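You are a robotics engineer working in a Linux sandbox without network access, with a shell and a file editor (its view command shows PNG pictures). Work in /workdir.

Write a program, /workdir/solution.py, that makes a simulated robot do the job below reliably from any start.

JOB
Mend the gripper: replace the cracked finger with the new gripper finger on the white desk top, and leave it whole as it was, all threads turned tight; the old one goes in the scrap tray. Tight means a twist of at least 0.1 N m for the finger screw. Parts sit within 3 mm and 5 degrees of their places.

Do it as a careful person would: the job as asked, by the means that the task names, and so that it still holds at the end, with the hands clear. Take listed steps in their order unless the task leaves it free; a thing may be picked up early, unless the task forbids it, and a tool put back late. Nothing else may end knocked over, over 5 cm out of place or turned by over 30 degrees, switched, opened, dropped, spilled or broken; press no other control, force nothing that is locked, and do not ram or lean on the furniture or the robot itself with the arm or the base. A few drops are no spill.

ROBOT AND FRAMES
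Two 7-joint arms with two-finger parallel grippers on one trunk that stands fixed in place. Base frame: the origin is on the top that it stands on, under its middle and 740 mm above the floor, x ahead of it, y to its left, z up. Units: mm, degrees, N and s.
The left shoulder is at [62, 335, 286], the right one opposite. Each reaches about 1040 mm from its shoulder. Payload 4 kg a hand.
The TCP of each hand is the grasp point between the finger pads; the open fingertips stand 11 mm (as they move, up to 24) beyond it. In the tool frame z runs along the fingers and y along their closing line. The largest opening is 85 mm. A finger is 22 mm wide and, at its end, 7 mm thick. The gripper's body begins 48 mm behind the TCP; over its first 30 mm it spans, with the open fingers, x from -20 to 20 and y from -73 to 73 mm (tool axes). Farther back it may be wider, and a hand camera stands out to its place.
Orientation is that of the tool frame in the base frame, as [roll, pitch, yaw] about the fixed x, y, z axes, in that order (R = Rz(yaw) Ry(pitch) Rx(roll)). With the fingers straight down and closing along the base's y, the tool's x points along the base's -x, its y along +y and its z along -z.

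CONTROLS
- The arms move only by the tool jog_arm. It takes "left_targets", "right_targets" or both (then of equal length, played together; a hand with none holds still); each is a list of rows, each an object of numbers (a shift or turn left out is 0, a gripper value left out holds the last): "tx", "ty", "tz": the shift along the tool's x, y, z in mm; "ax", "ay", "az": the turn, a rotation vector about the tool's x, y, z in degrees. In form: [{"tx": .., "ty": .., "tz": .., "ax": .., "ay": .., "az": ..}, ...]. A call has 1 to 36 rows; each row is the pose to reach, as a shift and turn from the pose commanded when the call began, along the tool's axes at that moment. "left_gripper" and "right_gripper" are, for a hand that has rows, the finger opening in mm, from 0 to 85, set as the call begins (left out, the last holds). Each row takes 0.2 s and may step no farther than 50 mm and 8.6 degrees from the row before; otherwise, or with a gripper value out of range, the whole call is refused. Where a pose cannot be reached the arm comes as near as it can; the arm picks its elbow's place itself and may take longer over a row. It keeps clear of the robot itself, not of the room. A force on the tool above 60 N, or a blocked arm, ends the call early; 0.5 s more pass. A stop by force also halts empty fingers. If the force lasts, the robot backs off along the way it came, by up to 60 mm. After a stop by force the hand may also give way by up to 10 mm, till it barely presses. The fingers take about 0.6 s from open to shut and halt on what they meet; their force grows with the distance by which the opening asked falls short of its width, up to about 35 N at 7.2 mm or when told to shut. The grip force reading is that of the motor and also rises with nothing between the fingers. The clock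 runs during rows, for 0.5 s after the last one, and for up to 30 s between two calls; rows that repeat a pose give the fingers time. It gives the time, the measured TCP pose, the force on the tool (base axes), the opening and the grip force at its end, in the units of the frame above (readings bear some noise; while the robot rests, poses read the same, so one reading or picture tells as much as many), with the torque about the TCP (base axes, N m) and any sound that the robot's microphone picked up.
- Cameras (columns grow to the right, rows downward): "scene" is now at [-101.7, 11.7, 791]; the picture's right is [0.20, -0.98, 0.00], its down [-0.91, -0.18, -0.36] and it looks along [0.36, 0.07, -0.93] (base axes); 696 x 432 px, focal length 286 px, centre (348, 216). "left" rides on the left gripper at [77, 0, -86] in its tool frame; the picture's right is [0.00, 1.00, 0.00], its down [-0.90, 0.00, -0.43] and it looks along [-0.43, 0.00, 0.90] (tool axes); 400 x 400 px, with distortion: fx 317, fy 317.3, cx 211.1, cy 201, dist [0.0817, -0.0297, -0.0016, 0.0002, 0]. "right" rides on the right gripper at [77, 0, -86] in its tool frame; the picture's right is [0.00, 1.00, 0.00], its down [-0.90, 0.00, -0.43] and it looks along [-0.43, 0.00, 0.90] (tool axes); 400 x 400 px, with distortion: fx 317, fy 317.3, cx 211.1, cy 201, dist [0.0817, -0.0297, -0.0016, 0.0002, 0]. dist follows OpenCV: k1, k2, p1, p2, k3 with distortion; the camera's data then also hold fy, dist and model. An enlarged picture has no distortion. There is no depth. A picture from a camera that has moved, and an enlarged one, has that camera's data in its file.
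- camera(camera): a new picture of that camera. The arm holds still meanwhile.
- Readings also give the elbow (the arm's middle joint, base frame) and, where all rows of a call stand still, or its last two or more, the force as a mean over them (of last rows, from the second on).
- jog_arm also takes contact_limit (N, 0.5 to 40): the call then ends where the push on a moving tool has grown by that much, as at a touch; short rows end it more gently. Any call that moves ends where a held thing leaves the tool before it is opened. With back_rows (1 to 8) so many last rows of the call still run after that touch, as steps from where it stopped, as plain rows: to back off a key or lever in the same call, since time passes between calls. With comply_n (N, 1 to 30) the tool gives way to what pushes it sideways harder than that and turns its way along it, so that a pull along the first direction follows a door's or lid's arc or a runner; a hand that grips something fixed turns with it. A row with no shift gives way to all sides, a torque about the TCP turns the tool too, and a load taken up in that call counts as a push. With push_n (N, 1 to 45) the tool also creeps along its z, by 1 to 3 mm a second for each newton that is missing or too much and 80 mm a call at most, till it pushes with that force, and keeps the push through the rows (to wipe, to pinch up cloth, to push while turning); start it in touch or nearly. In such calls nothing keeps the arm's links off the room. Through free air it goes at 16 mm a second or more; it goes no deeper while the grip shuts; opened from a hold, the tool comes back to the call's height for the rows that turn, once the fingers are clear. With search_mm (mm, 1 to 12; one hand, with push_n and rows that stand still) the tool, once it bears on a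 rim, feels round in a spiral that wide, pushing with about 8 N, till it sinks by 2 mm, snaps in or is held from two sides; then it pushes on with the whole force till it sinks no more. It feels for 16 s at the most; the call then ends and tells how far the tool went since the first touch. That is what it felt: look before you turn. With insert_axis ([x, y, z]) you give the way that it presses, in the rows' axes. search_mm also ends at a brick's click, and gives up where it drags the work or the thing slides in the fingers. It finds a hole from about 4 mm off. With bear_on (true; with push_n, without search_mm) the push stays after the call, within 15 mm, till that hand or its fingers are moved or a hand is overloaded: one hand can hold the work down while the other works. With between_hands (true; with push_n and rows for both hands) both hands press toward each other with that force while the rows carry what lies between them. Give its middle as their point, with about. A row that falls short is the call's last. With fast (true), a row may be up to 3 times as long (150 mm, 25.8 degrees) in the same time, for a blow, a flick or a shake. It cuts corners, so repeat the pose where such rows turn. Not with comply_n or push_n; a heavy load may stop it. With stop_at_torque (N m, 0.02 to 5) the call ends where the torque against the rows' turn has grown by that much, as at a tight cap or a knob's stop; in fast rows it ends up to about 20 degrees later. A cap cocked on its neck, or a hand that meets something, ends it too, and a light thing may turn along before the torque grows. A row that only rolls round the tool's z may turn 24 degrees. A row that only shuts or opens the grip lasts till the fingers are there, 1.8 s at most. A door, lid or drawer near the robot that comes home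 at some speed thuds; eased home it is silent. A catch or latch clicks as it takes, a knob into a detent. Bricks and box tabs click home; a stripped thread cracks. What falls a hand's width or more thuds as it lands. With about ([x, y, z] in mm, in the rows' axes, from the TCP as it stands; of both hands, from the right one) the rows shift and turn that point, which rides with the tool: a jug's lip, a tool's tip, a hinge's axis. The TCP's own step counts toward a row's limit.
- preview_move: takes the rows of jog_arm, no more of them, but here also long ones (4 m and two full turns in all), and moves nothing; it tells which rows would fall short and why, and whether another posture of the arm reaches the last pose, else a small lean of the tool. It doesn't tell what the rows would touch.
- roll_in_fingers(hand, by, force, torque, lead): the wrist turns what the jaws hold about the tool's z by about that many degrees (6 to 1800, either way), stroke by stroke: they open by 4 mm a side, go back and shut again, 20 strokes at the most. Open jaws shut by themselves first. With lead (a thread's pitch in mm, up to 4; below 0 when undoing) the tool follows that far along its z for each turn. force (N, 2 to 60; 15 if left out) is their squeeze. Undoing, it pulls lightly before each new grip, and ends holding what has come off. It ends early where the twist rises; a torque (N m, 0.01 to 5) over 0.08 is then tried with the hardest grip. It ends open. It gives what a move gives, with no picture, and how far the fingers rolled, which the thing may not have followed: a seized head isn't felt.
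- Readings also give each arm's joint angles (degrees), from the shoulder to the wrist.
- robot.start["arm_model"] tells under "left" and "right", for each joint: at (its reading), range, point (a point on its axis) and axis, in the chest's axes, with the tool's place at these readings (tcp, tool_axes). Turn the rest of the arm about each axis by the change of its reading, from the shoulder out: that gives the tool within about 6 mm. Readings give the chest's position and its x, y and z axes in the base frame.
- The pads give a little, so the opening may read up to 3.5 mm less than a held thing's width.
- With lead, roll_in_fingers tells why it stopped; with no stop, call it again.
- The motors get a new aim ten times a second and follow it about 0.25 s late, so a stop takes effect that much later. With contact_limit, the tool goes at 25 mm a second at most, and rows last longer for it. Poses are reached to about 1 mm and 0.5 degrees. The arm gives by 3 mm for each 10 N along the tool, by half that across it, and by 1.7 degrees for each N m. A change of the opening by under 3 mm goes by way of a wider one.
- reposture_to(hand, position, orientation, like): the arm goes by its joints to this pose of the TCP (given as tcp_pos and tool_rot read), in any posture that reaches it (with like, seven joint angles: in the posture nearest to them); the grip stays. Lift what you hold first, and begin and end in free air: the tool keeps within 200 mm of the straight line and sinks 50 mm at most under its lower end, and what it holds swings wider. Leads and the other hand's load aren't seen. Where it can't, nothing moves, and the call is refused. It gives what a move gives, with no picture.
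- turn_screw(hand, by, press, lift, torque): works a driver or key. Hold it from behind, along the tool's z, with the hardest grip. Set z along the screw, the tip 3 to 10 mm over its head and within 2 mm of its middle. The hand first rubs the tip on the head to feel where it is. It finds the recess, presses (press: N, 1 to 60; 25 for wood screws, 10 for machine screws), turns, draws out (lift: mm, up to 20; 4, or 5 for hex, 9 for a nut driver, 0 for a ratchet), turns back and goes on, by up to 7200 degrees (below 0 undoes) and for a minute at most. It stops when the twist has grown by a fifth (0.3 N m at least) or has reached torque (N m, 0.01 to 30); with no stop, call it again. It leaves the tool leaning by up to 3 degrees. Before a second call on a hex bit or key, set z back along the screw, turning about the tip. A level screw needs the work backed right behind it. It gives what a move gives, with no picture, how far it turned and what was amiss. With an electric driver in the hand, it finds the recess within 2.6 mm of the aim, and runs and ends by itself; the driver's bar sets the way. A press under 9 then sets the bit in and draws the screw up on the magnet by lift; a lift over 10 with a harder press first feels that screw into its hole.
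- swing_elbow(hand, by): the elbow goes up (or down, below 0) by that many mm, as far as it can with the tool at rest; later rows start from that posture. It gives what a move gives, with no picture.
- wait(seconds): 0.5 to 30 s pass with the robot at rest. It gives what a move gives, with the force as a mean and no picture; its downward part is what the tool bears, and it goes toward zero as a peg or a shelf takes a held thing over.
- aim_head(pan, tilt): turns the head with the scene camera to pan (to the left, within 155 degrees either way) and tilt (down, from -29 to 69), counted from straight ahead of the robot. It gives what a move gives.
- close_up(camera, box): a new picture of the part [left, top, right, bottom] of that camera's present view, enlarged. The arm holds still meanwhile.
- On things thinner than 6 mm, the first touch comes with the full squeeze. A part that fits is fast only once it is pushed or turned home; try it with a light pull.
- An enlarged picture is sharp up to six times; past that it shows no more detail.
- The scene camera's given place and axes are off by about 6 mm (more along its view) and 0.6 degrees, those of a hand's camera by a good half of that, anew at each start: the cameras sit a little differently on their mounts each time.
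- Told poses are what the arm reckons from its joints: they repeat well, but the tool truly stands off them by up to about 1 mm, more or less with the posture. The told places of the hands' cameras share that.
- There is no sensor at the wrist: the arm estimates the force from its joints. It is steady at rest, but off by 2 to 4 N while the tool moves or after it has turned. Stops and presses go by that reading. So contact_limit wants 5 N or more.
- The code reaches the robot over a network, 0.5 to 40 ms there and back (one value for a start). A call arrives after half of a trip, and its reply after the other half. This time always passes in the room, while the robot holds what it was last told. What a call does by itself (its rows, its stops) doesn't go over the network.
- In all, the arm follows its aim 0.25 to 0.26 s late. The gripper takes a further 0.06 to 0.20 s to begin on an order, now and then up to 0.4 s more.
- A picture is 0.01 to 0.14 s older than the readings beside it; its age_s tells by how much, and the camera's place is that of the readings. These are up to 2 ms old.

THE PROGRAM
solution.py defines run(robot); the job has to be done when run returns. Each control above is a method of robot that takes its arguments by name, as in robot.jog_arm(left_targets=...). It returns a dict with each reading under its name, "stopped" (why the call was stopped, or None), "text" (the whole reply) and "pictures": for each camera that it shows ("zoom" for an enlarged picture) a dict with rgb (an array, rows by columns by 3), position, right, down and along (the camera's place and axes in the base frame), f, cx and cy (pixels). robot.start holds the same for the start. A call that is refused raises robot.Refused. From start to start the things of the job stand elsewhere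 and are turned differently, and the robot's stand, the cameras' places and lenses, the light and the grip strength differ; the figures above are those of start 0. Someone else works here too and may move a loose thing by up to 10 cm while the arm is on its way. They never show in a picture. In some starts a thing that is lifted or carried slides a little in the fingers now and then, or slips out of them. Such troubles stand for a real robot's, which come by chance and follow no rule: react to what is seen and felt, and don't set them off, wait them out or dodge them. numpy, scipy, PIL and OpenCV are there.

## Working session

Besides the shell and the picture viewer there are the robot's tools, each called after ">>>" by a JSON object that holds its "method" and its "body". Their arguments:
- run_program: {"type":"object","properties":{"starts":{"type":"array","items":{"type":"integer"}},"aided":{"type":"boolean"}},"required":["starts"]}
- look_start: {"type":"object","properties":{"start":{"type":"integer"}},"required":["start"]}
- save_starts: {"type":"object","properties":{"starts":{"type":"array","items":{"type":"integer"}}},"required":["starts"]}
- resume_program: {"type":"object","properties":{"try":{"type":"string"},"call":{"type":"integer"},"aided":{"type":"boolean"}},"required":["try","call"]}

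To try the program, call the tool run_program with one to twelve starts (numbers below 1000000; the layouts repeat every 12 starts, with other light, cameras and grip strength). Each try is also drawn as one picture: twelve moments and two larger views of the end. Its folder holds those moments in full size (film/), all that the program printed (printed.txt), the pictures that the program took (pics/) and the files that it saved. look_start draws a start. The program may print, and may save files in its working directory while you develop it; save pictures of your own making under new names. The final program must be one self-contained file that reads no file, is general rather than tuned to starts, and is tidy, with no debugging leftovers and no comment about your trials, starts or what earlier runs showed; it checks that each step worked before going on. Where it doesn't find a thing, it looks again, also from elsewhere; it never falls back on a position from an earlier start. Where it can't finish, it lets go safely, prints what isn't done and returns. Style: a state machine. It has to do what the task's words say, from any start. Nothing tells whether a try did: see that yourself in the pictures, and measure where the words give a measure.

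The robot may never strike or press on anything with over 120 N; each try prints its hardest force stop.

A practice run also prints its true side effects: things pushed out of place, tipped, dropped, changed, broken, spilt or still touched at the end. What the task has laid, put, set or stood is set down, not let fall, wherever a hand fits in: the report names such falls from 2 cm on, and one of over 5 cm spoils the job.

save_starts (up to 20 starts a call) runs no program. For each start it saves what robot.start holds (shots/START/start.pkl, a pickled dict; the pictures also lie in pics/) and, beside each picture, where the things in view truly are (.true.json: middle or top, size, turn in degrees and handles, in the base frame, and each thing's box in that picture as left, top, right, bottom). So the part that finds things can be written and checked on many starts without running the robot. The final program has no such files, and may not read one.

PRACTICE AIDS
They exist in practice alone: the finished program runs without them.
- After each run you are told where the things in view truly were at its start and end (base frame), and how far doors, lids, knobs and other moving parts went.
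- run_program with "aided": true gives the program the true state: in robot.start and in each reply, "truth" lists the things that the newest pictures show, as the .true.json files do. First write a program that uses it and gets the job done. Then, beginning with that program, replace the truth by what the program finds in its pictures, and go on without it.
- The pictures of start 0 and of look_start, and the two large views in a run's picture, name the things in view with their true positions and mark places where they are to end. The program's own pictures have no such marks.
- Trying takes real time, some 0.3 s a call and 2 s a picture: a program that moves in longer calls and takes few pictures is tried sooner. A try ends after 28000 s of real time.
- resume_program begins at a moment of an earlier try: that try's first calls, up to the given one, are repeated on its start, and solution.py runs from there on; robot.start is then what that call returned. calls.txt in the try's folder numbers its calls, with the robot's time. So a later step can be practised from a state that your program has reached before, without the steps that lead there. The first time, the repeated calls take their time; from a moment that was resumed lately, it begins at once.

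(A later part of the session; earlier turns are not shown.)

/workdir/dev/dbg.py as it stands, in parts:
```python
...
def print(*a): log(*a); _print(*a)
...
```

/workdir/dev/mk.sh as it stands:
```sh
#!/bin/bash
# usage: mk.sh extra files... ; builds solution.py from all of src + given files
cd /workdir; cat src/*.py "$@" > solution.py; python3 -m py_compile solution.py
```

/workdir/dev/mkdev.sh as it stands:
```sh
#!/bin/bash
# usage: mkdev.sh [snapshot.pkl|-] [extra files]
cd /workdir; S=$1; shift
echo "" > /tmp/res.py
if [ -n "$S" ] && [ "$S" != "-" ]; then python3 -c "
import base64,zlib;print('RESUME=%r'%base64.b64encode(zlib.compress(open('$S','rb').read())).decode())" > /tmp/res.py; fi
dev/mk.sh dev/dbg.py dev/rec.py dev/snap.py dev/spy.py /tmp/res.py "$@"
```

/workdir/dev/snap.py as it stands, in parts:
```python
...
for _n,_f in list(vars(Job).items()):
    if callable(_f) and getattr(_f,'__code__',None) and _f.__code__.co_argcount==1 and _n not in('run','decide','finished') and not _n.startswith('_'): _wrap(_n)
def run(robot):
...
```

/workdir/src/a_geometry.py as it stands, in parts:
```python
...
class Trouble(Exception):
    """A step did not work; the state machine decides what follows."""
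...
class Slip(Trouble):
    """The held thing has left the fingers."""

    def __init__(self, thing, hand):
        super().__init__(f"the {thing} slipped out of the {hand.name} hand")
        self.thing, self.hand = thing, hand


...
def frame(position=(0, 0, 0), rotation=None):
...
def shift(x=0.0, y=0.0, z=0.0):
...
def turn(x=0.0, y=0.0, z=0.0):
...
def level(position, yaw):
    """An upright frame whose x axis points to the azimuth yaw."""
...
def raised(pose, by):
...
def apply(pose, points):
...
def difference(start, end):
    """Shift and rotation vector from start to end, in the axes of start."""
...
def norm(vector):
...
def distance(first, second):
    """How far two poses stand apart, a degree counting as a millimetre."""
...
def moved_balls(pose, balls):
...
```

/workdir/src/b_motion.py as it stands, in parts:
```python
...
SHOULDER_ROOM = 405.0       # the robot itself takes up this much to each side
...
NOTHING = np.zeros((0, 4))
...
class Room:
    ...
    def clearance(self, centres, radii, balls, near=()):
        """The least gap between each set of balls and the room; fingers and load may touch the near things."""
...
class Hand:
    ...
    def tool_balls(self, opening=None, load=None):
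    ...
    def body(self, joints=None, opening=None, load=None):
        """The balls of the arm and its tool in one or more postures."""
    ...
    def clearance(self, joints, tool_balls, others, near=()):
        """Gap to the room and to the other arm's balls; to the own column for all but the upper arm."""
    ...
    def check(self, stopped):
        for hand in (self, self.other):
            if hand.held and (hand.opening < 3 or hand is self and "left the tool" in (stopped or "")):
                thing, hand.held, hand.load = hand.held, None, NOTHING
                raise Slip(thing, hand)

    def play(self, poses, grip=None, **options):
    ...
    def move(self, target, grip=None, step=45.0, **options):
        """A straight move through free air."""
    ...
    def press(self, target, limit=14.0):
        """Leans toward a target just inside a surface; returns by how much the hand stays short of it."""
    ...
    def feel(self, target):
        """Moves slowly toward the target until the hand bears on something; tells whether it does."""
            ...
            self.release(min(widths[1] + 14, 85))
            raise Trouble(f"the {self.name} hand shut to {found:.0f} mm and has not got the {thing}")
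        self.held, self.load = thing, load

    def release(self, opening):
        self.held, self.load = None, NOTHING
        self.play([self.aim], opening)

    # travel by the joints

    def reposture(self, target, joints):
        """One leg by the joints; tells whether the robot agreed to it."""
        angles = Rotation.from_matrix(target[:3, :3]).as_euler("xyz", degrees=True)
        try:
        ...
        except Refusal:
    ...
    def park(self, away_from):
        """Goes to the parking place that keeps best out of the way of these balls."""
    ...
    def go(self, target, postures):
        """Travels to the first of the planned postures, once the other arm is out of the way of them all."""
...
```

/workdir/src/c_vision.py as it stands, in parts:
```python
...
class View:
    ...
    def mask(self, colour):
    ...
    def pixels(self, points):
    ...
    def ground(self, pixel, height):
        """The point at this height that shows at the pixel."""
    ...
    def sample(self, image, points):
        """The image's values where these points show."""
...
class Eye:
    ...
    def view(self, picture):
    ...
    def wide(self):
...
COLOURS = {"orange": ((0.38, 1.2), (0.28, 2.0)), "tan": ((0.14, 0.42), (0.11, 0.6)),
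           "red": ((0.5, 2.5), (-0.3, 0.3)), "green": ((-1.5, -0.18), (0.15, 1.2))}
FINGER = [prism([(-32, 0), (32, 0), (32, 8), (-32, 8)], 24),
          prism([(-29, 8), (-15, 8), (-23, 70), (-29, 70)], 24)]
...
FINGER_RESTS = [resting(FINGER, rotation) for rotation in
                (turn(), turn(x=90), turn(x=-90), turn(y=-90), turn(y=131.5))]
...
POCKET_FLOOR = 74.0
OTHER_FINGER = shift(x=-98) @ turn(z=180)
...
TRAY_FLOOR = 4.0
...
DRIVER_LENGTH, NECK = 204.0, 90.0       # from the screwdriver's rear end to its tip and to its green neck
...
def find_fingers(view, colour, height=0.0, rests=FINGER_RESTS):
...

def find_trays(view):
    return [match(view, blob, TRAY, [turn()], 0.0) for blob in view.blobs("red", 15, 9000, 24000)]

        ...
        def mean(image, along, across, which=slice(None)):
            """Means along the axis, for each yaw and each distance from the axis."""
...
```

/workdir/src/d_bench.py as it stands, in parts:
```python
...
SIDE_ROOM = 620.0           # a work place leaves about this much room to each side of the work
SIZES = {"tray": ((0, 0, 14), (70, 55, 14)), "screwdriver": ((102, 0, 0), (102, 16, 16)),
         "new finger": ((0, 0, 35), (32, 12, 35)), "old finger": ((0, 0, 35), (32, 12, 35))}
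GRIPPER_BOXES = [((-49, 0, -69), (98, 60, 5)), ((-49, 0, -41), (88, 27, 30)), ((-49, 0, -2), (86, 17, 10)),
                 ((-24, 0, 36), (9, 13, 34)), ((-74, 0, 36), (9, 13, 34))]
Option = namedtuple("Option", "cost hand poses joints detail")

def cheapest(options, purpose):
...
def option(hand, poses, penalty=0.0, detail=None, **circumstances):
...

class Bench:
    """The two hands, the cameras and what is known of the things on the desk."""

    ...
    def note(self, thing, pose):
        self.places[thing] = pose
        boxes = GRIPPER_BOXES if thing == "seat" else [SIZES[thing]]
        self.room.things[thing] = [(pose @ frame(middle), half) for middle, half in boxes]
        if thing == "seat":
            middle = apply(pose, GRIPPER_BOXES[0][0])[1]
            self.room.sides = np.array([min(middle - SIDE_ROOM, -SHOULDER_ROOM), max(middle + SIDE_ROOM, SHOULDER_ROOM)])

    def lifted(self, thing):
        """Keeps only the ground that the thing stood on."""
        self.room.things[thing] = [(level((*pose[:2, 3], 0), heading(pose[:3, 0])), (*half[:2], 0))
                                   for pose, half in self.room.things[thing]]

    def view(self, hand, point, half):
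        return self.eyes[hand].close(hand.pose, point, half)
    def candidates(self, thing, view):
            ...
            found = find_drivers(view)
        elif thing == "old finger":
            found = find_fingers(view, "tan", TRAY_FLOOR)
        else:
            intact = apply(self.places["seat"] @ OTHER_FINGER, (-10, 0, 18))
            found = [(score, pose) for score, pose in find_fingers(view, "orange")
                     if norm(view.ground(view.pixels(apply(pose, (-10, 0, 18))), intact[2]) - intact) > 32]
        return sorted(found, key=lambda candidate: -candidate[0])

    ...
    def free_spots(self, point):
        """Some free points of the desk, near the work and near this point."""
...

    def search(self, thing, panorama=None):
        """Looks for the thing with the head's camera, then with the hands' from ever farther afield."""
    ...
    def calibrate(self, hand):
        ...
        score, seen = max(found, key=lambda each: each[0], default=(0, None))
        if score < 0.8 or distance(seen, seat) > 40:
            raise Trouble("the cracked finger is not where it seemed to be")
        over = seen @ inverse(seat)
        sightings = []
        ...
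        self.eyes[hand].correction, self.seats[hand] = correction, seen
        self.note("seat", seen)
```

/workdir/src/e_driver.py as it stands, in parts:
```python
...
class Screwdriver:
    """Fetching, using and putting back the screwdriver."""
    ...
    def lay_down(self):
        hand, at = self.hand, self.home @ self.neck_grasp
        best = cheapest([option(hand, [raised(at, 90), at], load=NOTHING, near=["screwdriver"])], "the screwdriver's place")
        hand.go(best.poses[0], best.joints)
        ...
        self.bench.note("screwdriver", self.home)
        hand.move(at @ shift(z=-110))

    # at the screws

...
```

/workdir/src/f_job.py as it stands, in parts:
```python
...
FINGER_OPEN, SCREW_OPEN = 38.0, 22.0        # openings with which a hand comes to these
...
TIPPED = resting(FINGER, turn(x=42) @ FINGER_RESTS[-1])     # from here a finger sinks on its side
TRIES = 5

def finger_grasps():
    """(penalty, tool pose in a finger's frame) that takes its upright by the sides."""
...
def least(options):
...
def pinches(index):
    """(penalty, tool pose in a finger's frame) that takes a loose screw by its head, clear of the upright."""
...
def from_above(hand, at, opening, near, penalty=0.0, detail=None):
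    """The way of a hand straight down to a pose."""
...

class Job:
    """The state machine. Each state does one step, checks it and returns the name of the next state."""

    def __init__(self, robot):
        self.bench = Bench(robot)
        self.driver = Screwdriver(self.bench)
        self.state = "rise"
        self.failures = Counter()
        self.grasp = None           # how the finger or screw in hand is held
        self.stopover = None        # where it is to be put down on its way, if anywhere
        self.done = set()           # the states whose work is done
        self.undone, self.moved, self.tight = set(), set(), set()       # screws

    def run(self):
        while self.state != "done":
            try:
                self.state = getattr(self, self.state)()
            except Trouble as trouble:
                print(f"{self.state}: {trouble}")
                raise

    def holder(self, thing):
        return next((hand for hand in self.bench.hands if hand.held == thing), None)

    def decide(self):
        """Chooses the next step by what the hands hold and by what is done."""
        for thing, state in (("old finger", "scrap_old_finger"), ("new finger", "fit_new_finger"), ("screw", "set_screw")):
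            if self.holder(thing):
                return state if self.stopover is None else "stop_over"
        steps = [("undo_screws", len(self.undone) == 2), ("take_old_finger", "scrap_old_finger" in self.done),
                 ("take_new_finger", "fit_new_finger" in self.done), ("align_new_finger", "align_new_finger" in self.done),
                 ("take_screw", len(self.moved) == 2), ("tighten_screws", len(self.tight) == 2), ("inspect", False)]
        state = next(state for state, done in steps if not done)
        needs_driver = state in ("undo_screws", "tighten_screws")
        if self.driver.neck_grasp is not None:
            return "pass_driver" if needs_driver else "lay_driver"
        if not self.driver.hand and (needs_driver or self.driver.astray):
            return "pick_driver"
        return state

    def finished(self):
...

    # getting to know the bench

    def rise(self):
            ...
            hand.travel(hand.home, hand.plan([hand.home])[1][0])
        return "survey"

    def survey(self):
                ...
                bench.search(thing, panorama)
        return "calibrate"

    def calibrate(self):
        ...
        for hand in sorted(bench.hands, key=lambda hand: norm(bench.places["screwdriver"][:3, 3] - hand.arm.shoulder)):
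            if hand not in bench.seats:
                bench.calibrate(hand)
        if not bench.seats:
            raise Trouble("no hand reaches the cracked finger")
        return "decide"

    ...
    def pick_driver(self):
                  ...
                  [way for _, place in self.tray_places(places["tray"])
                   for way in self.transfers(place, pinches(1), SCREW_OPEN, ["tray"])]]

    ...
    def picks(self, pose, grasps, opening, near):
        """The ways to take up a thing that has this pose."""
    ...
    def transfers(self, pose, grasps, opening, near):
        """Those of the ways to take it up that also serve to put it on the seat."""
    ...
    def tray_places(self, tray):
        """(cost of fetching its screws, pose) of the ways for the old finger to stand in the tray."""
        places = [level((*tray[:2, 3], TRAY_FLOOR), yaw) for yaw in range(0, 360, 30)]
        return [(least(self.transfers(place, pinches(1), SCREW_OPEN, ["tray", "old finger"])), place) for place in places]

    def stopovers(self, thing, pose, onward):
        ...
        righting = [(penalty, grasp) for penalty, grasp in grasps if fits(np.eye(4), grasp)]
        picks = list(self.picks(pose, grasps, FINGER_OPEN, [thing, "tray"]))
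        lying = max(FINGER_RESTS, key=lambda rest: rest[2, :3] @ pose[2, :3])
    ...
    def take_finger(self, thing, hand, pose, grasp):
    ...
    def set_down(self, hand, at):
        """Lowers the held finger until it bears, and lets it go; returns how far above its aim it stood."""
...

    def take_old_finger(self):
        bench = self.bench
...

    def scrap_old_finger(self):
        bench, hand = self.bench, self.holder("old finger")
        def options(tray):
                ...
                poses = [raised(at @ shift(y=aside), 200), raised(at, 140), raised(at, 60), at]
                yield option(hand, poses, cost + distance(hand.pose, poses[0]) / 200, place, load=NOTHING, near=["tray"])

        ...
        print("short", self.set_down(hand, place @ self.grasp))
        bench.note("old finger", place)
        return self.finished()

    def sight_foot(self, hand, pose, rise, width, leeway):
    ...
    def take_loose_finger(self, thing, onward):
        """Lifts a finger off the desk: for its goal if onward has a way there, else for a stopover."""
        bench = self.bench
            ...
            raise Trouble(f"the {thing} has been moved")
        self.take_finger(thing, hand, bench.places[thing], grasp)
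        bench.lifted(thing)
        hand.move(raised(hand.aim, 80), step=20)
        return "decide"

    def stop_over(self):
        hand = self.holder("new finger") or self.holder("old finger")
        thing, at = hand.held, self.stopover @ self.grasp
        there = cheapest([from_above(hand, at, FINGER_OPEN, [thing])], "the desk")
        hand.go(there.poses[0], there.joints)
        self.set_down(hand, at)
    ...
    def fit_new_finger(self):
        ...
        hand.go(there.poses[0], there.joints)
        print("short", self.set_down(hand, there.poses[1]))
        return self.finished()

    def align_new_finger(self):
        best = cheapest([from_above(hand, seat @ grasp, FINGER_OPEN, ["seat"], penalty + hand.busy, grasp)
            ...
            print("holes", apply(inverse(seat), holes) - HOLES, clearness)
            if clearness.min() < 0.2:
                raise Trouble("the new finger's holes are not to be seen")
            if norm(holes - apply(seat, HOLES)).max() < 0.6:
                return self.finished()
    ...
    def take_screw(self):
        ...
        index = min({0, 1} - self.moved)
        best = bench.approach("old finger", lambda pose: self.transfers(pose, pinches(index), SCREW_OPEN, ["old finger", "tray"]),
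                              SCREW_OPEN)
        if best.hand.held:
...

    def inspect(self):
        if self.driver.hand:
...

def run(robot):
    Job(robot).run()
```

```bash
cd /workdir; grep -ho "\['[^]]*\]$" runs/04[02]*/log.txt runs/039*/log.txt | sed 's/[-0-9.]\+/N/g' | sort | uniq -c | sort -rn | head -20 | cut -c1-250; sed -n 1,98p runs/042_start47/log.txt | cut -c1-175
```

```text
== take_new_finger call 230 t 511 cpu 1
  231 repos t 513.3 l [237.1, -86.0, 205.4] [179.9, 0.0, 50.7] F [-0.3, -0.2, 0.9] op 37.6 0.1 q [68, 25, 1, 94, 0, 61, -117] like [67, 25, 0, 94, 0, 61, -118]  
  232 jog_a t 514.0 l [237.0, -86.1, 205.0] [180.0, -0.2, 50.7] F [-1.0, 0.2, 1.1] op 37.6 0.0 q [68, 25, 1, 94, 0, 61, -117]   
  233 close_up left t None
CAND new finger [(0.95, '[222.4 -95.3   0. ] yaw -131.1 tilt 0'), (0.92, '[223.9 -93.1   0. ] yaw -130.0 tilt 0')]
  234 jog_a t 515.4 l [239.0, -76.7, 144.7] [-179.9, 0.0, 48.7] F [0.0, -0.2, 0.5] op 37.6 0.1 q [67, 29, 1, 101, 0, 51, -114]   
  235 close_up left t None
CAND new finger [(0.96, '[222.  -94.9   0. ] yaw -130.8 tilt 0'), (0.79, '[ 199.  -121.3    0. ] yaw 48.6 tilt 0')]
  236 jog_a t 516.4 l [237.7, -75.7, 103.1] [180.0, 0.0, 49.2] F [0.7, -1.1, 1.2] op 37.6 0.1 q [67, 32, 1, 104, -1, 44, -115]   
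  237 jog_a t 517.3 l [238.7, -75.6, 75.3] [179.9, 0.0, 49.3] F [1.3, -1.4, 1.4] op 37.6 0.0 q [67, 36, 1, 105, -1, 39, -114]   
  238 jog_a t 518.5 l [238.7, -75.6, 75.3] [179.9, 0.0, 49.2] F [1.2, -1.1, 1.3] op 22.0 41.1 q [67, 36, 1, 105, -1, 39, -114]   
  239 jog_a t 519.8 l [238.2, -75.4, 155.7] [179.9, 0.0, 49.2] F [1.5, -2.2, 0.5] op 22.0 40.6 q [67, 28, 2, 100, -1, 52, -114]   
== fit_new_finger call 239 t 520 cpu 2
  240 repos t 521.0 r [377.6, -290.9, 469.8] [-180.0, 0.0, 7.1] F [-0.3, -0.4, -0.9] op 32.4 37.8 q [2, 2, -4, 75, 0, 103, 0] like [7, 2, 0, 75, 0, 104, 0]  
  241 repos t 525.7 l [216.8, 51.7, 321.3] [180.0, 0.1, -20.2] F [-0.4, -0.8, 0.2] op 22.0 40.6 q [57, 2, -4, 102, 0, 76, -40] like [60, 2, 0, 102, 0, 76, -40]  
  242 repos t 528.9 l [110.1, 43.8, 228.9] [-179.8, -0.3, -90.0] F [0.5, -1.3, 0.0] op 22.0 41.4 q [74, 3, -6, 119, 1, 58, 10] like [80, 3, 0, 119, 0, 58, 10]  
  243 jog_a t 530.0 l [110.7, 43.9, 163.0] [-179.9, 0.0, -90.0] F [-0.2, -1.6, -0.5] op 22.0 40.6 q [74, 10, -7, 126, 2, 44, 8]   
  244 jog_a t 531.8 l [110.2, 43.3, 149.3] [180.0, 0.0, -90.0] F [-1.3, -1.5, 6.7] op 22.0 40.7 q [74, 12, -7, 127, 2, 41, 8]   
PRESS short 2.30
  245 jog_a t 532.5 l [110.1, 43.3, 149.3] [-179.9, 0.0, -90.0] F [-0.7, -1.3, 5.7] op 22.0 40.3 q [74, 12, -7, 127, 2, 41, 7]   
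  246 jog_a t 533.8 l [110.1, 43.3, 149.2] [-179.9, 0.0, -90.0] F [-0.3, -1.2, 1.6] op 37.6 0.1 q [74, 12, -7, 127, 2, 41, 7]   
  247 jog_a t 534.7 l [110.2, 43.8, 208.9] [-179.9, -0.2, -90.0] F [-0.4, -0.2, 1.2] op 37.6 0.0 q [72, 5, -8, 121, 1, 53, 9]   
short 0.30000000000001137
== align_new_finger call 247 t 535 cpu 2
  248 repos t 539.6 l [110.1, 78.1, 186.3] [179.9, -0.1, -10.3] F [0.8, 0.9, 1.7] op 37.6 0.0 q [74, 3, -4, 129, 0, 48, -69] like [79, 3, 0, 129, 0, 48, -69]  
  249 close_up left t None
holes [[ 0.24 -0.04  0.  ]
 [ 0.18 -0.04  0.  ]] [0.57 0.54]
== take_screw call 249 t 540 cpu 2
  250 repos t 544.8 l [183.6, 55.1, 451.0] [179.6, -0.1, -80.1] F [0.2, 0.9, 1.2] op 37.6 0.1 q [64, -1, -1, 81, 0, 100, 15] like [65, -1, 0, 81, -1, 100, 15]  
  251 repos t 547.6 l [31.9, -182.3, 167.6] [-179.9, 0.1, -149.9] F [0.0, 0.0, 0.1] op 37.6 0.1 q [92, 35, -3, 85, 2, 60, 55] like [93, 35, 0, 85, 0, 61, 57]  
  252 jog_a t 548.5 l [32.1, -182.3, 167.5] [-179.9, 0.1, -149.8] F [-0.5, 0.0, 0.6] op 21.6 0.0 q [92, 35, -3, 85, 2, 60, 55]   
  253 close_up left t None
CAND old finger [(0.97, '[  54.2 -170.5    4. ] yaw -150.3 tilt 0')]
  254 repos t 550.0 l [46.7, -174.9, 115.4] [-179.9, 0.1, -150.3] F [-1.5, -0.7, 1.6] op 21.6 0.0 q [92, 38, 0, 90, 0, 52, 59] like [92, 38, 0, 90, 0, 52, 59]  
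  255 close_up left t None
heads [[2.32 0.36 8.  ]
 [1.92 0.64 8.  ]] [0.47 0.44]
  256 repos t 551.1 l [32.2, -183.5, 118.6] [-179.9, 0.2, -150.3] F [-1.8, 0.6, -0.8] op 21.6 0.0 q [93, 38, 0, 88, 0, 53, 57] like [93, 38, 0, 88, 0, 53, 57]  
  257 jog_a t 552.0 l [32.3, -183.1, 53.3] [-179.9, 0.2, -150.3] F [0.1, -1.3, 1.0] op 21.6 0.1 q [93, 44, 0, 91, 1, 45, 57]   
  258 jog_a t 553.1 l [31.9, -183.5, 38.1] [-179.9, 0.1, -150.3] F [-1.5, -0.2, 1.4] op 21.6 0.1 q [93, 46, 0, 92, 1, 42, 57]   
  259 jog_a t 554.2 l [32.0, -183.3, 37.7] [-179.9, 0.1, -150.3] F [-2.0, -0.9, 1.6] op 10.8 40.2 q [93, 46, 0, 92, 1, 42, 57]   
  260 jog_a t 555.2 l [31.9, -183.1, 53.8] [-179.9, 0.1, -150.3] F [-2.4, -0.1, -0.1] op 10.8 41.1 q [93, 44, -1, 91, 1, 44, 57]   
  261 jog_a t 556.3 l [32.4, -182.8, 118.1] [-179.9, 0.1, -150.3] F [-0.1, -1.5, 0.5] op 10.8 40.6 q [93, 38, 0, 88, 0, 53, 57]   
== set_screw call 261 t 556 cpu 3
  262 repos t 557.5 r [299.8, -330.3, 469.5] [-179.9, -0.2, 0.1] F [1.5, -0.2, -1.8] op 32.4 37.6 q [-1, -9, -1, 85, 0, 104, 1] like [0, -9, 0, 84, 0, 104, 0]  
  263 repos t 562.5 l [153.6, 7.7, 381.6] [161.7, 4.7, -30.7] F [0.5, 1.5, -0.1] op 10.8 41.4 q [58, -2, 1, 98, -19, 81, -24] like [57, -2, 0, 97, -18, 81, -25]  
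  264 repos t 568.8 l [110.7, 92.5, 187.7] [-180.0, 0.1, 89.8] F [1.0, 1.0, 0.9] op 10.8 40.7 q [-28, -18, -87, 129, -23, 54, -134] like [-23, -16, -86, 131, -21, 52, -140]  
  265 jog_a t 570.0 l [110.7, 92.8, 122.3] [-180.0, 0.2, 89.8] F [-1.1, 0.9, 0.2] op 10.8 40.8 q [-49, -24, -107, 136, -36, 42, -120]   
  266 jog_a t 570.7 l [110.8, 92.0, 118.6] [179.9, 0.1, 89.8] F [-1.1, 1.7, 0.1] op 10.8 40.3 q [-50, -25, -108, 137, -37, 42, -119]   
  267 jog_a t 571.6 l [110.5, 92.5, 113.3] [179.9, 0.1, 89.7] F [1.3, -1.3, 0.9] op 10.8 40.9 q [-52, -25, -109, 137, -38, 41, -118]   
PRESS short 0.30
try 0 0 0.2999999999999966
  268 jog_a t 572.7 l [110.2, 91.9, 107.0] [-180.0, 0.1, 89.7] F [-2.4, -1.0, 3.3] op 10.8 40.7 q [-54, -26, -111, 138, -40, 40, -116]   
PRESS short 1.00
in -0.9999999999999991
  269 jog_a t 573.4 l [110.2, 91.9, 107.0] [-180.0, 0.1, 89.7] F [-1.1, -1.0, 0.9] op 10.8 40.2 q [-53, -26, -111, 138, -40, 40, -116]   
  270 jog_a t 574.4 l [110.2, 92.0, 106.9] [-180.0, 0.1, 89.7] F [-0.5, -0.3, 0.6] op 22.4 0.1 q [-53, -26, -111, 138, -40, 40, -116]   
  271 jog_a t 575.5 l [110.3, 92.7, 197.7] [-179.9, 0.3, 89.7] F [-1.0, -0.4, 0.9] op 22.4 0.1 q [-24, -16, -84, 128, -20, 55, -137]   
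== take_screw call 271 t 576 cpu 3
  272 repos t 586.2 l [53.1, -171.4, 168.6] [180.0, -0.2, -150.1] F [-2.5, 0.1, -1.6] op 22.4 0.1 q [89, 33, -2, 87, 1, 59, 58] like [91, 33, 0, 87, 0, 59, 60]  
  273 jog_a t 586.9 l [53.2, -171.3, 168.7] [180.0, -0.2, -150.1] F [-2.3, -0.5, -1.2] op 22.4 0.1 q [89, 33, -2, 87, 1, 59, 58]   
  274 close_up left t None
CAND old finger [(0.97, '[  54.4 -170.7    4. ] yaw -149.9 tilt 0')]
  275 repos t 588.4 l [46.5, -175.4, 115.1] [179.9, -0.1, -150.1] F [-1.9, 1.1, 0.7] op 22.4 0.0 q [92, 38, 0, 90, -1, 52, 59] like [92, 38, 0, 90, 0, 52, 58]  
  276 close_up left t None
heads [[ 3.57  1.26  8.  ]
 [ 1.76 -0.27  8.  ]] [0.11 0.4 ]
  277 repos t 589.4 l [52.1, -171.8, 118.2] [180.0, -0.2, -150.1] F [-0.8, 0.0, -0.5] op 22.4 0.0 q [91, 37, 0, 91, -1, 52, 60] like [91, 37, 0, 91, 0, 52, 60]  
  278 jog_a t 590.3 l [51.8, -171.7, 53.8] [179.9, -0.1, -150.1] F [-0.2, 0.9, 0.8] op 22.4 0.1 q [90, 43, 0, 94, 0, 43, 59]   
  279 jog_a t 591.4 l [51.7, -171.5, 38.1] [179.9, -0.1, -150.1] F [-0.6, -1.0, -1.7] op 22.4 0.0 q [90, 45, 0, 94, 0, 41, 59]   
  280 jog_a t 592.3 l [51.8, -171.5, 38.2] [179.9, -0.1, -150.1] F [-0.4, -1.1, -1.3] op 10.8 40.5 q [90, 45, 0, 94, 0, 41, 59]   
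  281 jog_a t 593.4 l [51.6, -172.0, 53.9] [179.9, -0.2, -150.1] F [-2.0, 0.0, -2.0] op 10.8 40.9 q [90, 43, -1, 94, 0, 43, 59]   
  282 jog_a t 594.7 l [52.0, -172.0, 118.5] [179.9, -0.2, -150.1] F [-0.9, -0.8, -1.1] op 10.8 40.9 q [91, 37, 0, 91, 0, 52, 60]   
== set_screw call 282 t 595 cpu 4
   REFUSED reposture_to reposture_to was refused: it found no way there; nothing moved
  283 repos t 601.2 l [101.0, -68.2, 353.4] [160.1, 3.6, -30.3] F [1.4, 1.7, -0.7] op 10.8 40.6 q [16, 10, -64, 96, -7, 67, -47] like [13, 7, -65, 98, -10, 67, -45]  
  284 repos t 606.3 l [110.6, 69.7, 188.1] [179.9, 0.0, 89.9] F [-0.3, -0.1, -1.3] op 10.8 40.4 q [-35, -20, -94, 126, -24, 55, -134] like [-31, -17, -96, 127, -22, 53, -141] 
  285 jog_a t 607.4 l [109.8, 69.6, 121.7] [180.0, 0.0, 89.9] F [0.2, 1.0, 0.8] op 10.8 40.5 q [-51, -26, -110, 133, -37, 44, -122]   
  286 jog_a t 608.1 l [111.3, 69.7, 118.3] [179.9, 0.0, 89.9] F [-0.6, 1.3, 0.0] op 10.8 41.2 q [-52, -27, -110, 133, -38, 44, -120]   
  287 jog_a t 609.0 l [110.6, 69.8, 113.2] [179.9, 0.0, 89.9] F [0.8, 0.6, -1.6] op 10.8 40.8 q [-53, -28, -111, 134, -39, 43, -119]   
PRESS short 0.20
try 0 0 0.20000000000000293
  288 jog_a t 610.1 l [110.0, 69.7, 107.4] [180.0, 0.0, 89.9] F [-1.7, -0.1, 4.6] op 10.8 40.5 q [-54, -28, -113, 134, -41, 42, -118]   
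PRESS short 1.40
in -0.5999999999999941
  289 jog_a t 610.9 l [110.0, 69.6, 107.4] [180.0, 0.0, 89.9] F [-0.3, -0.2, 2.2] op 10.8 41.1 q [-54, -28, -112, 134, -41, 42, -118]   
  290 jog_a t 611.8 l [110.0, 69.6, 107.4] [180.0, 0.0, 89.9] F [-1.4, 0.0, 1.7] op 22.4 0.0 q [-54, -28, -112, 134, -41, 42, -118]   
  291 jog_a t 612.9 l [110.8, 70.1, 197.9] [180.0, 0.1, 89.9] F [-0.9, -1.2, -0.2] op 22.4 0.0 q [-33, -18, -92, 125, -22, 56, -137]   
== tighten_screws call 291 t 613 cpu 5
  292 repos t 620.8 l [300.0, 330.1, 429.8] [179.8, -0.2, 0.2] F [0.8, -0.2, 0.9] op 22.4 0.0 q [0, -10, 0, 93, 0, 97, 0] like [0, -10, 0, 93, 0, 97, 0]  
  293 repos t 625.1 r [109.5, 78.5, 319.6] [179.9, -1.8, 90.1] F [0.9, -0.2, -0.8] op 32.4 37.3 q [80, 13, -4, 89, 1, 76, 6] like [83, 13, 0, 89, 0, 76, 7]  
  294 jog_a t 626.2 r [199.9, 78.1, 319.5] [179.9, -1.8, 90.0] F [1.1, 0.5, 0.3] op 32.4 37.7 q [72, 16, 1, 86, -1, 77, 20]   
  295 close_up right t None
  296 jog_a t 627.9 r [18.1, 123.5, 319.6] [-180.0, -1.7, 90.1] F [1.4, 1.4, -0.3] op 32.4 37.8 q [90, 19, -7, 81, 2, 78, -7]   
  297 close_up right t None
  298 jog_a t 629.0 r [102.5, 77.7, 320.1] [179.9, -1.5, 90.0] F [0.9, 2.0, -0.7] op 32.4 37.3 q [80, 13, -5, 89, 1, 76, 5]   
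  299 jog_a t 630.0 r [102.8, 78.5, 252.2] [179.8, -1.5, 90.0] F [2.2, 1.7, 0.6] op 32.0 37.3 q [82, 16, -3, 98, 1, 64, 5]   
```

```bash
cd /workdir; cat > /tmp/e.py <<'E'
import sys; sys.path.insert(0,'dev')
from sub import sub
# motion
sub('b_motion.py','''        for hand in (self, self.other):
            if hand.held and (hand.opening < 3 or hand is self and "left the tool" in (stopped or "")):
                thing, hand.held, hand.load = hand.held, None, NOTHING
                raise Slip(thing, hand)
''','''        if self.held and (self.opening < 3 or "left the tool" in (stopped or "")):
            thing, self.held, self.load = self.held, None, NOTHING
            raise Slip(thing)
''')
sub('a_geometry.py','''    def __init__(self, thing, hand):
        super().__init__(f"the {thing} slipped out of the {hand.name} hand")
        self.thing, self.hand = thing, hand
''','''    def __init__(self, thing):
        super().__init__(f"the {thing} has slipped out of the fingers")
        self.thing = thing
''')
sub('b_motion.py','''    # travel by the joints
''','''    def back_off(self):
        """Gets clear of whatever the hand has been working at."""
        self.aim = self.pose
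        if not self.held and self.opening < 3:
            self.release(20)
        if self.clearance(self.joints, self.tool_balls(), self.other.body()) < 25:
            self.move(raised(self.aim, 50) if self.held else self.aim @ shift(z=-80), step=20)

    # travel by the joints
''')
# bench
sub('d_bench.py','''SIZES = {"tray": ((0, 0, 14), (70, 55, 14)), "screwdriver": ((102, 0, 0), (102, 16, 16)),
         "new finger": ((0, 0, 35), (32, 12, 35)), "old finger": ((0, 0, 35), (32, 12, 35))}
GRIPPER_BOXES = [((-49, 0, -69), (98, 60, 5)), ((-49, 0, -41), (88, 27, 30)), ((-49, 0, -2), (86, 17, 10)),
                 ((-24, 0, 36), (9, 13, 34)), ((-74, 0, 36), (9, 13, 34))]
''','''FINGER_BOXES = [((0, 0, 4), (32, 12, 4)), ((-23, 0, 39), (9, 12, 31))]
BOXES = {"seat": [((-49, 0, -69), (98, 60, 5)), ((-49, 0, -41), (88, 27, 30)), ((-49, 0, -2), (86, 17, 10)),
                  ((-24, 0, 36), (9, 13, 34)), ((-74, 0, 36), (9, 13, 34))],
         "tray": [((68, 0, 14), (2, 55, 14)), ((-68, 0, 14), (2, 55, 14)), ((0, 53, 14), (70, 2, 14)), ((0, -53, 14), (70, 2, 14))],
         "screwdriver": [((102, 0, 0), (102, 16, 16))], "new finger": FINGER_BOXES, "old finger": FINGER_BOXES}
''')
sub('d_bench.py','''class Bench:
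''','''def ground_under(finger):
    """The height of what a finger with this pose rests on."""
    return round(apply(finger, np.vstack(FINGER))[:, 2].min())


class Bench:
''')
sub('d_bench.py','''        boxes = GRIPPER_BOXES if thing == "seat" else [SIZES[thing]]
        self.room.things[thing] = [(pose @ frame(middle), half) for middle, half in boxes]
        if thing == "seat":
            middle = apply(pose, GRIPPER_BOXES[0][0])[1]
            self.room.sides = np.array([min(middle - SIDE_ROOM, -SHOULDER_ROOM), max(middle + SIDE_ROOM, SHOULDER_ROOM)])
''','''        if thing == "seat" or pose[2, 3] < POCKET_FLOOR - 1:
            self.room.things[thing] = [(pose @ frame(middle), half) for middle, half in BOXES[thing]]
        if thing == "seat":
            middle = apply(pose, BOXES["seat"][0][0])[1]
            self.room.sides = np.array([min(middle - SIDE_ROOM, -SHOULDER_ROOM), max(middle + SIDE_ROOM, SHOULDER_ROOM)])
''')
sub('d_bench.py','''for pose, half in self.room.things[thing]]

''','''for pose, half in self.room.things.get(thing, [])]

    def support(self, thing):
        """What a finger rested on when it was last seen."""
        return {TRAY_FLOOR: "tray", POCKET_FLOOR: "seat"}.get(ground_under(self.places[thing]), "desk")

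''')
sub('d_bench.py','''        elif thing == "old finger":
            found = find_fingers(view, "tan", TRAY_FLOOR)
        else:
            intact = apply(self.places["seat"] @ OTHER_FINGER, (-10, 0, 18))
            found = [(score, pose) for score, pose in find_fingers(view, "orange")
                     if norm(view.ground(view.pixels(apply(pose, (-10, 0, 18))), intact[2]) - intact) > 32]
        return''','''        else:
            found = find_loose_fingers(view, "tan" if thing == "old finger" else "orange", self.places["seat"])
        return''')
sub('c_vision.py','''def find_trays(view):''','''def find_loose_fingers(view, colour, seat):
    """Fingers on the seat, in the tray or on the desk, but not the gripper's other one."""
    def off_the_gripper(pose):
        middles = [apply(mounted, (-10, 0, 18)) for mounted in (seat, seat @ OTHER_FINGER)]
        return norm(view.ground(view.pixels(apply(pose, (-10, 0, 18))), middles[0][2]) - middles).min() > 40

    def amid_red(pose):
        middle = apply(pose, (-10, 0, 18))
        around = [apply(level((*middle[:2], 0), yaw), (reach, 0, 0)) for yaw in range(0, 360, 15) for reach in (22, 32)]
        red, bare = view.sample(view.mask("red"), around).mean(), view.sample(view.mask("pale"), around).mean()
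        return red > max(bare, 0.15)

    found = [each for each in find_fingers(view, colour, POCKET_FLOOR, FINGER_RESTS[:1]) if distance(each[1], seat) < 30]
    for height in (0.0, TRAY_FLOOR):
        found += [(score, pose) for score, pose in find_fingers(view, colour, height)
                  if off_the_gripper(pose) and amid_red(pose) == (height == TRAY_FLOOR)]
    return found


def find_trays(view):''')
sub('c_vision.py','''"green": ((-1.5, -0.18), (0.15, 1.2))}''','''"green": ((-1.5, -0.18), (0.15, 1.2)),
           "pale": ((-0.1, 0.1), (-0.13, 0.13))}''')
sub('d_bench.py','''        if score < 0.8 or distance(seen, seat) > 40:
            raise''','''        if score < 0.8 or distance(seen, seat) > 40:
            self.search("seat")
            raise''')
sub('d_bench.py','''        self.note("seat", seen)
''','''        for thing in ("seat", "old finger"):
            self.note(thing, seen)
''')
sub('e_driver.py','''        hand.move(at @ shift(z=-110))

''','''        hand.move(at @ shift(z=-150))
        if self.bench.spot("screwdriver", self.bench.eyes[hand].wide()):
            offset, spin = difference(self.home @ shift(x=DRIVER_LENGTH / 2),
                                      self.bench.places["screwdriver"] @ shift(x=DRIVER_LENGTH / 2))
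            self.astray = norm(offset) > 30 or norm(spin) > 18

''')
sub('e_driver.py','''option(hand, [raised(at, 90), at], load=NOTHING, near=["screwdriver"])''','''option(hand, [raised(at, 90), at, at @ shift(z=-150)], load=NOTHING, near=["screwdriver"])''')
E
python3 /tmp/e.py
cat > /tmp/e2.py <<'E'
s=open('/workdir/src/f_job.py').read()
a=s.index('class Job:'); b=s.index('    # getting to know the bench')
s=s[:a]+'''class Job:
    """The state machine. Each state does one step, checks it and returns the name of the next state."""

    def __init__(self, robot):
        self.bench = Bench(robot)
        self.driver = Screwdriver(self.bench)
        self.state = "decide"
        self.visits = Counter()
        self.grasp = None           # how the finger or screw in hand is held
        self.stopover = None        # where it is to be put down on its way, if anywhere
        self.lost = set()           # things that have slipped and are yet to be found
        self.done = set()           # the states whose work is done
        self.undone, self.moved, self.tight = set(), set(), set()       # screws

    def run(self):
        while self.state != "done":
            self.visits[self.state] += 1
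            try:
                self.state = getattr(self, self.state)()
            except Trouble as trouble:
                print(f"{self.state}: {trouble}")
                if isinstance(trouble, Slip):
                    self.mislay(trouble.thing)
                self.state = "decide" if self.state == "recover" else "recover"
        left = [work for _, done, work in self.steps() if not done]
        left += ["put the screwdriver back"] if self.driver.astray else []
        print(f"Not done: {'; '.join(left)}." if left else "The gripper is mended.")

    def holder(self, thing):
        return next((hand for hand in self.bench.hands if hand.held == thing), None)

    def rests_on(self, finger, support):
        known = finger in self.bench.places and finger not in self.lost and not self.holder(finger)
        return known and self.bench.support(finger) == support

    def steps(self):
        """(state, whether its work is done, that work) in their order."""
        scrapped = self.rests_on("old finger", "tray") and (len(self.moved) == 2 or self.bench.places["old finger"][2, 2] > 0.99)
        return [("rise", "rise" in self.done, "raise the hands"),
                ("survey", "survey" in self.done, "find the things"),
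                ("calibrate", "calibrate" in self.done, "measure the gripper"),
                ("undo_screws", len(self.undone) == 2, "undo the screws"),
                ("take_old_finger", scrapped, "put the cracked finger in the scrap tray"),
                ("take_new_finger", self.rests_on("new finger", "seat"), "fit the new finger"),
                ("align_new_finger", "align_new_finger" in self.done, "align the new finger"),
                ("take_screw", len(self.moved) == 2, "put both screws in the new finger"),
                ("tighten_screws", len(self.tight) == 2, "tighten both screws"),
                ("inspect", "inspect" in self.done, "check the work")]

    def next_step(self):
        for thing, state in (("old finger", "scrap_old_finger"), ("new finger", "fit_new_finger"), ("screw", "set_screw")):
            if self.holder(thing):
                return state if self.stopover is None else "stop_over"
        if self.lost:
            return "find_lost"
        state = next((state for state, done, _ in self.steps() if not done), "leave")
        needs_driver = state in ("undo_screws", "tighten_screws")
        if self.driver.neck_grasp is not None:
            return "pass_driver" if needs_driver else "lay_driver"
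        if not self.driver.hand and (needs_driver or self.driver.astray):
            return "pick_driver"
        return "pass_driver_back" if self.driver.hand and state in ("inspect", "leave") else state

    def decide(self):
        """Chooses the next step by what the hands hold and by what is done."""
        state = "give_up" if self.visits["give_up"] else self.next_step()
        state = state if self.visits[state] < TRIES else "give_up"
        return state if self.visits[state] < TRIES else "done"

    def finished(self):
        self.done.add(self.state)
        return "decide"

    # when something has gone wrong

    def mislay(self, thing):
        if thing == "screwdriver":
            self.driver.neck_grasp = None
        else:
            self.stopover = None
        if thing != "screw":
            self.lost.add(thing)

    def recover(self):
        for hand in sorted(self.bench.hands, key=lambda hand: hand.busy):
            hand.back_off()
        return "decide"

    def find_lost(self):
        thing = min(self.lost)
        self.bench.search(thing)
        self.lost.remove(thing)
        return "decide"

    def give_up(self):
        """Puts down what the hands hold, the screwdriver in its place if that can be done."""
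        tries = self.visits["give_up"]
        for hand in self.bench.hands:
            if hand.held == "screwdriver" and tries < TRIES / 2:
                return "pass_driver_back" if self.driver.neck_grasp is None else "lay_driver"
            if hand.held:
                thing = hand.held
                self.bench.put_aside(hand)
                self.mislay(thing)
        return self.leave()

'''+s[b:]
def sub(a,b):
    global s
    assert s.count(a)==1,a
    s=s.replace(a,b)
sub('TRIES = 5','TRIES = 8                   # a state is given up when it has come round so often')
sub('''        return "survey"''','''        return self.finished()''')
sub('''        return "calibrate"''','''        return self.finished()''')
sub('''            raise Trouble("no hand reaches the cracked finger")
        return "decide"''','''            raise Trouble("no hand reaches the cracked finger")
        return self.finished()''')
sub('''            if hand not in bench.seats:
                bench.calibrate(hand)''','''            if hand not in bench.seats and (not bench.seats or self.visits["calibrate"] < TRIES / 2):
                bench.calibrate(hand)''')
sub('''self.transfers(place, pinches(1), SCREW_OPEN, ["tray"])]]''','''self.transfers(place, pinches(1), SCREW_OPEN, ["old finger"])]]''')
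sub('''SCREW_OPEN, ["tray", "old finger"])), place)''','''SCREW_OPEN, ["old finger"])), place)''')
sub('''self.picks(pose, grasps, FINGER_OPEN, [thing, "tray"])''','''self.picks(pose, grasps, FINGER_OPEN, [thing])''')
a=s.index('    def take_old_finger(self):'); b=s.index('    def scrap_old_finger')
s=s[:a]+'''    def old_finger_ways(self, pose):
        bench = self.bench
        places, mounted = self.tray_places(bench.places["tray"]), ground_under(pose) == POCKET_FLOOR
        for pick in self.picks(pose, finger_grasps(), FINGER_OPEN, ["seat" if mounted else "old finger"]):
            if pick.hand in bench.seats or not mounted:
                there = least(from_above(pick.hand, place @ pick.detail, FINGER_OPEN, ["old finger"], cost) for cost, place in places)
                yield pick._replace(cost=pick.cost + there)

    def take_old_finger(self):
        return self.take_loose_finger("old finger", self.old_finger_ways)

'''+s[b:]
sub('''place, load=NOTHING, near=["tray"])''','''place, load=NOTHING, near=["old finger"])''')
sub('''        bench.note("old finger", place)
        return self.finished()
''','''        bench.note("old finger", place)
        return "decide"
''')
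sub('''        """Lifts a finger off the desk: for its goal''','''        """Lifts a finger: for its goal''')
sub('''        self.take_finger(thing, hand, bench.places[thing], grasp)
        bench.lifted(thing)
        hand.move(raised(hand.aim, 80), step=20)
''','''        self.take_finger(thing, hand, bench.places[thing], grasp)
        bench.lifted(thing)
        at = hand.aim
        if bench.support(thing) == "seat" and hand.press(raised(at, 14), 12) > 4:
            hand.move(at, step=3)
            hand.release(FINGER_OPEN)
            self.undone.clear()
            raise Trouble("a screw still holds the cracked finger")
        hand.move(raised(at, 80), step=20)
''')
sub('''        print("short", self.set_down(hand, there.poses[1]))
        return self.finished()
''','''        print("short", self.set_down(hand, there.poses[1]))
        self.bench.note("new finger", self.bench.seats[hand])
        return "decide"
''')
sub('''            if clearness.min() < 0.2:
                raise''','''            if clearness.min() < 0.2:
                self.lost.add("new finger")
                raise''')
sub('''SCREW_OPEN, ["old finger", "tray"]),
                              SCREW_OPEN)''','''SCREW_OPEN, ["old finger"]),
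                              SCREW_OPEN)''')
a=s.index('    def inspect(self):'); b=s.index('def run(robot):')
s=s[:a]+'''    # the end

    def inspect(self):
        self.bench.search("old finger")
        return self.finished()

    def leave(self):
        for hand in self.bench.hands:
            hand.park(hand.other.body())
        return "done"


'''+s[b:]
open('/workdir/src/f_job.py','w').write(s)
import sys; sys.path.insert(0,'dev')
from sub import sub
sub('d_bench.py','''    def search(self, thing, panorama=None):''','''    def put_aside(self, hand):
        """Lowers whatever the hand holds onto a free spot, as flat as it can, and lets it go."""
        options = []
        for spot, azimuth, lean in itertools.product(self.free_spots(hand.pose[:3, 3]), range(0, 360, 60), (0, 30, 60)):
            pose = turn(z=azimuth) @ turn(y=lean) @ turn(x=180)
            load = moved_balls(pose, hand.load)
            at = frame(spot - (*load[:, :2].mean(0), (load[:, 2] - load[:, 3]).min())) @ pose
            options.append(option(hand, [raised(at, 80), at], moved_balls(at, hand.load)[:, 2].mean() / 10))
        best = cheapest(options, "a free spot")
        hand.go(best.poses[0], best.joints)
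        hand.feel(raised(best.poses[1], -15))
        hand.release(hand.opening + 16)
        hand.back_off()

    def search(self, thing, panorama=None):''')
E
python3 /tmp/e2.py; sed -i "s/_n not in('run','decide','finished')/_n not in('run','decide','finished','steps','next_step')/" dev/snap.py; python3 dev/p3.py 2>&1 | cut -c1-200
```

```text
0 worker r {'l': 8.6, 'r': 2.3} | old l 5.6 az180 lean 0 yaw 180 | new l 1.4 az180 lean 0 | screws l 2.5 az0 lean 0 l 6.9 az0 lean 0 2.9
1 worker l {'l': 3.0, 'r': 8.8} | old r 3.9 az0 lean 0 yaw 59 | new r 0.6 az180 lean 0 | screws r 1.4 az0 lean 0 r 6.0 az0 lean 0 2.9
2 worker l {'l': 12.0} | old l 18.8 az0 lean 0 yaw 29 | new l 10.2 az0 lean 0 | screws l 9.3 az0 lean 0 l 12.7 az0 lean 12 2.9
3 worker l {'l': 13.7} | old l 19.0 az0 lean 0 yaw 29 | new l 8.1 az0 lean 0 | screws l 9.4 az0 lean 0 l 12.8 az0 lean 12 2.9
4 worker r {'l': 9.9, 'r': 0.9} | old l 4.3 az0 lean 15 yaw -59 | new l inf az180 lean 45 | screws l 1.5 az0 lean 0 l 4.3 az0 lean 12 3.2
5 worker r {'l': 4.3, 'r': 3.5} | old l 4.9 az0 lean 15 yaw -30 | new l 6.5 az0 lean 45 | screws l 2.8 az0 lean 12 l 4.7 az0 lean 12 3.7
6 worker r {'l': 11.7, 'r': 2.4} | old l 3.4 az0 lean 0 yaw -149 | new l 1.1 az0 lean 0 | screws l 1.0 az0 lean 0 l 4.6 az0 lean 12 4.4
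7 worker r {'l': 19.1, 'r': 3.6} | old l 5.9 az0 lean 15 yaw -30 | new l inf az0 lean 45 | screws l 3.1 az0 lean 12 l 5.1 az0 lean 12 3.2
   stop l 8.3 az0 lean 45 [268.49  36.49   0.  ] 45.00000000000001 10.271400213241577
8 worker l {'l': 2.1, 'r': 9.7} | old r 2.8 az0 lean 0 yaw 119 | new r 0.1 az0 lean 0 | screws r 0.6 az0 lean 0 r 4.4 az0 lean 12 4.4
9 worker l {'l': 2.4, 'r': 9.5} | old r 3.9 az180 lean 0 yaw 150 | new r 0.9 az180 lean -15 | screws r 1.4 az0 lean 0 r 6.0 az0 lean 0 3.2
10 worker r {'l': 8.9, 'r': 2.3} | old l 5.6 az180 lean 0 yaw -149 | new l 1.5 az180 lean 0 | screws l 2.7 az0 lean 0 l 6.9 az0 lean 0 2.9
11 worker r {'l': 8.6, 'r': 2.1} | old l 5.6 az180 lean 0 yaw 180 | new l 1.4 az180 lean 0 | screws l 2.5 az0 lean 0 l 6.9 az0 lean 0 2.8
```

```bash
cd /workdir; dev/mkdev.sh - ; python3 -m pyflakes solution.py 2>/dev/null | head
```

```text
(no output)
```

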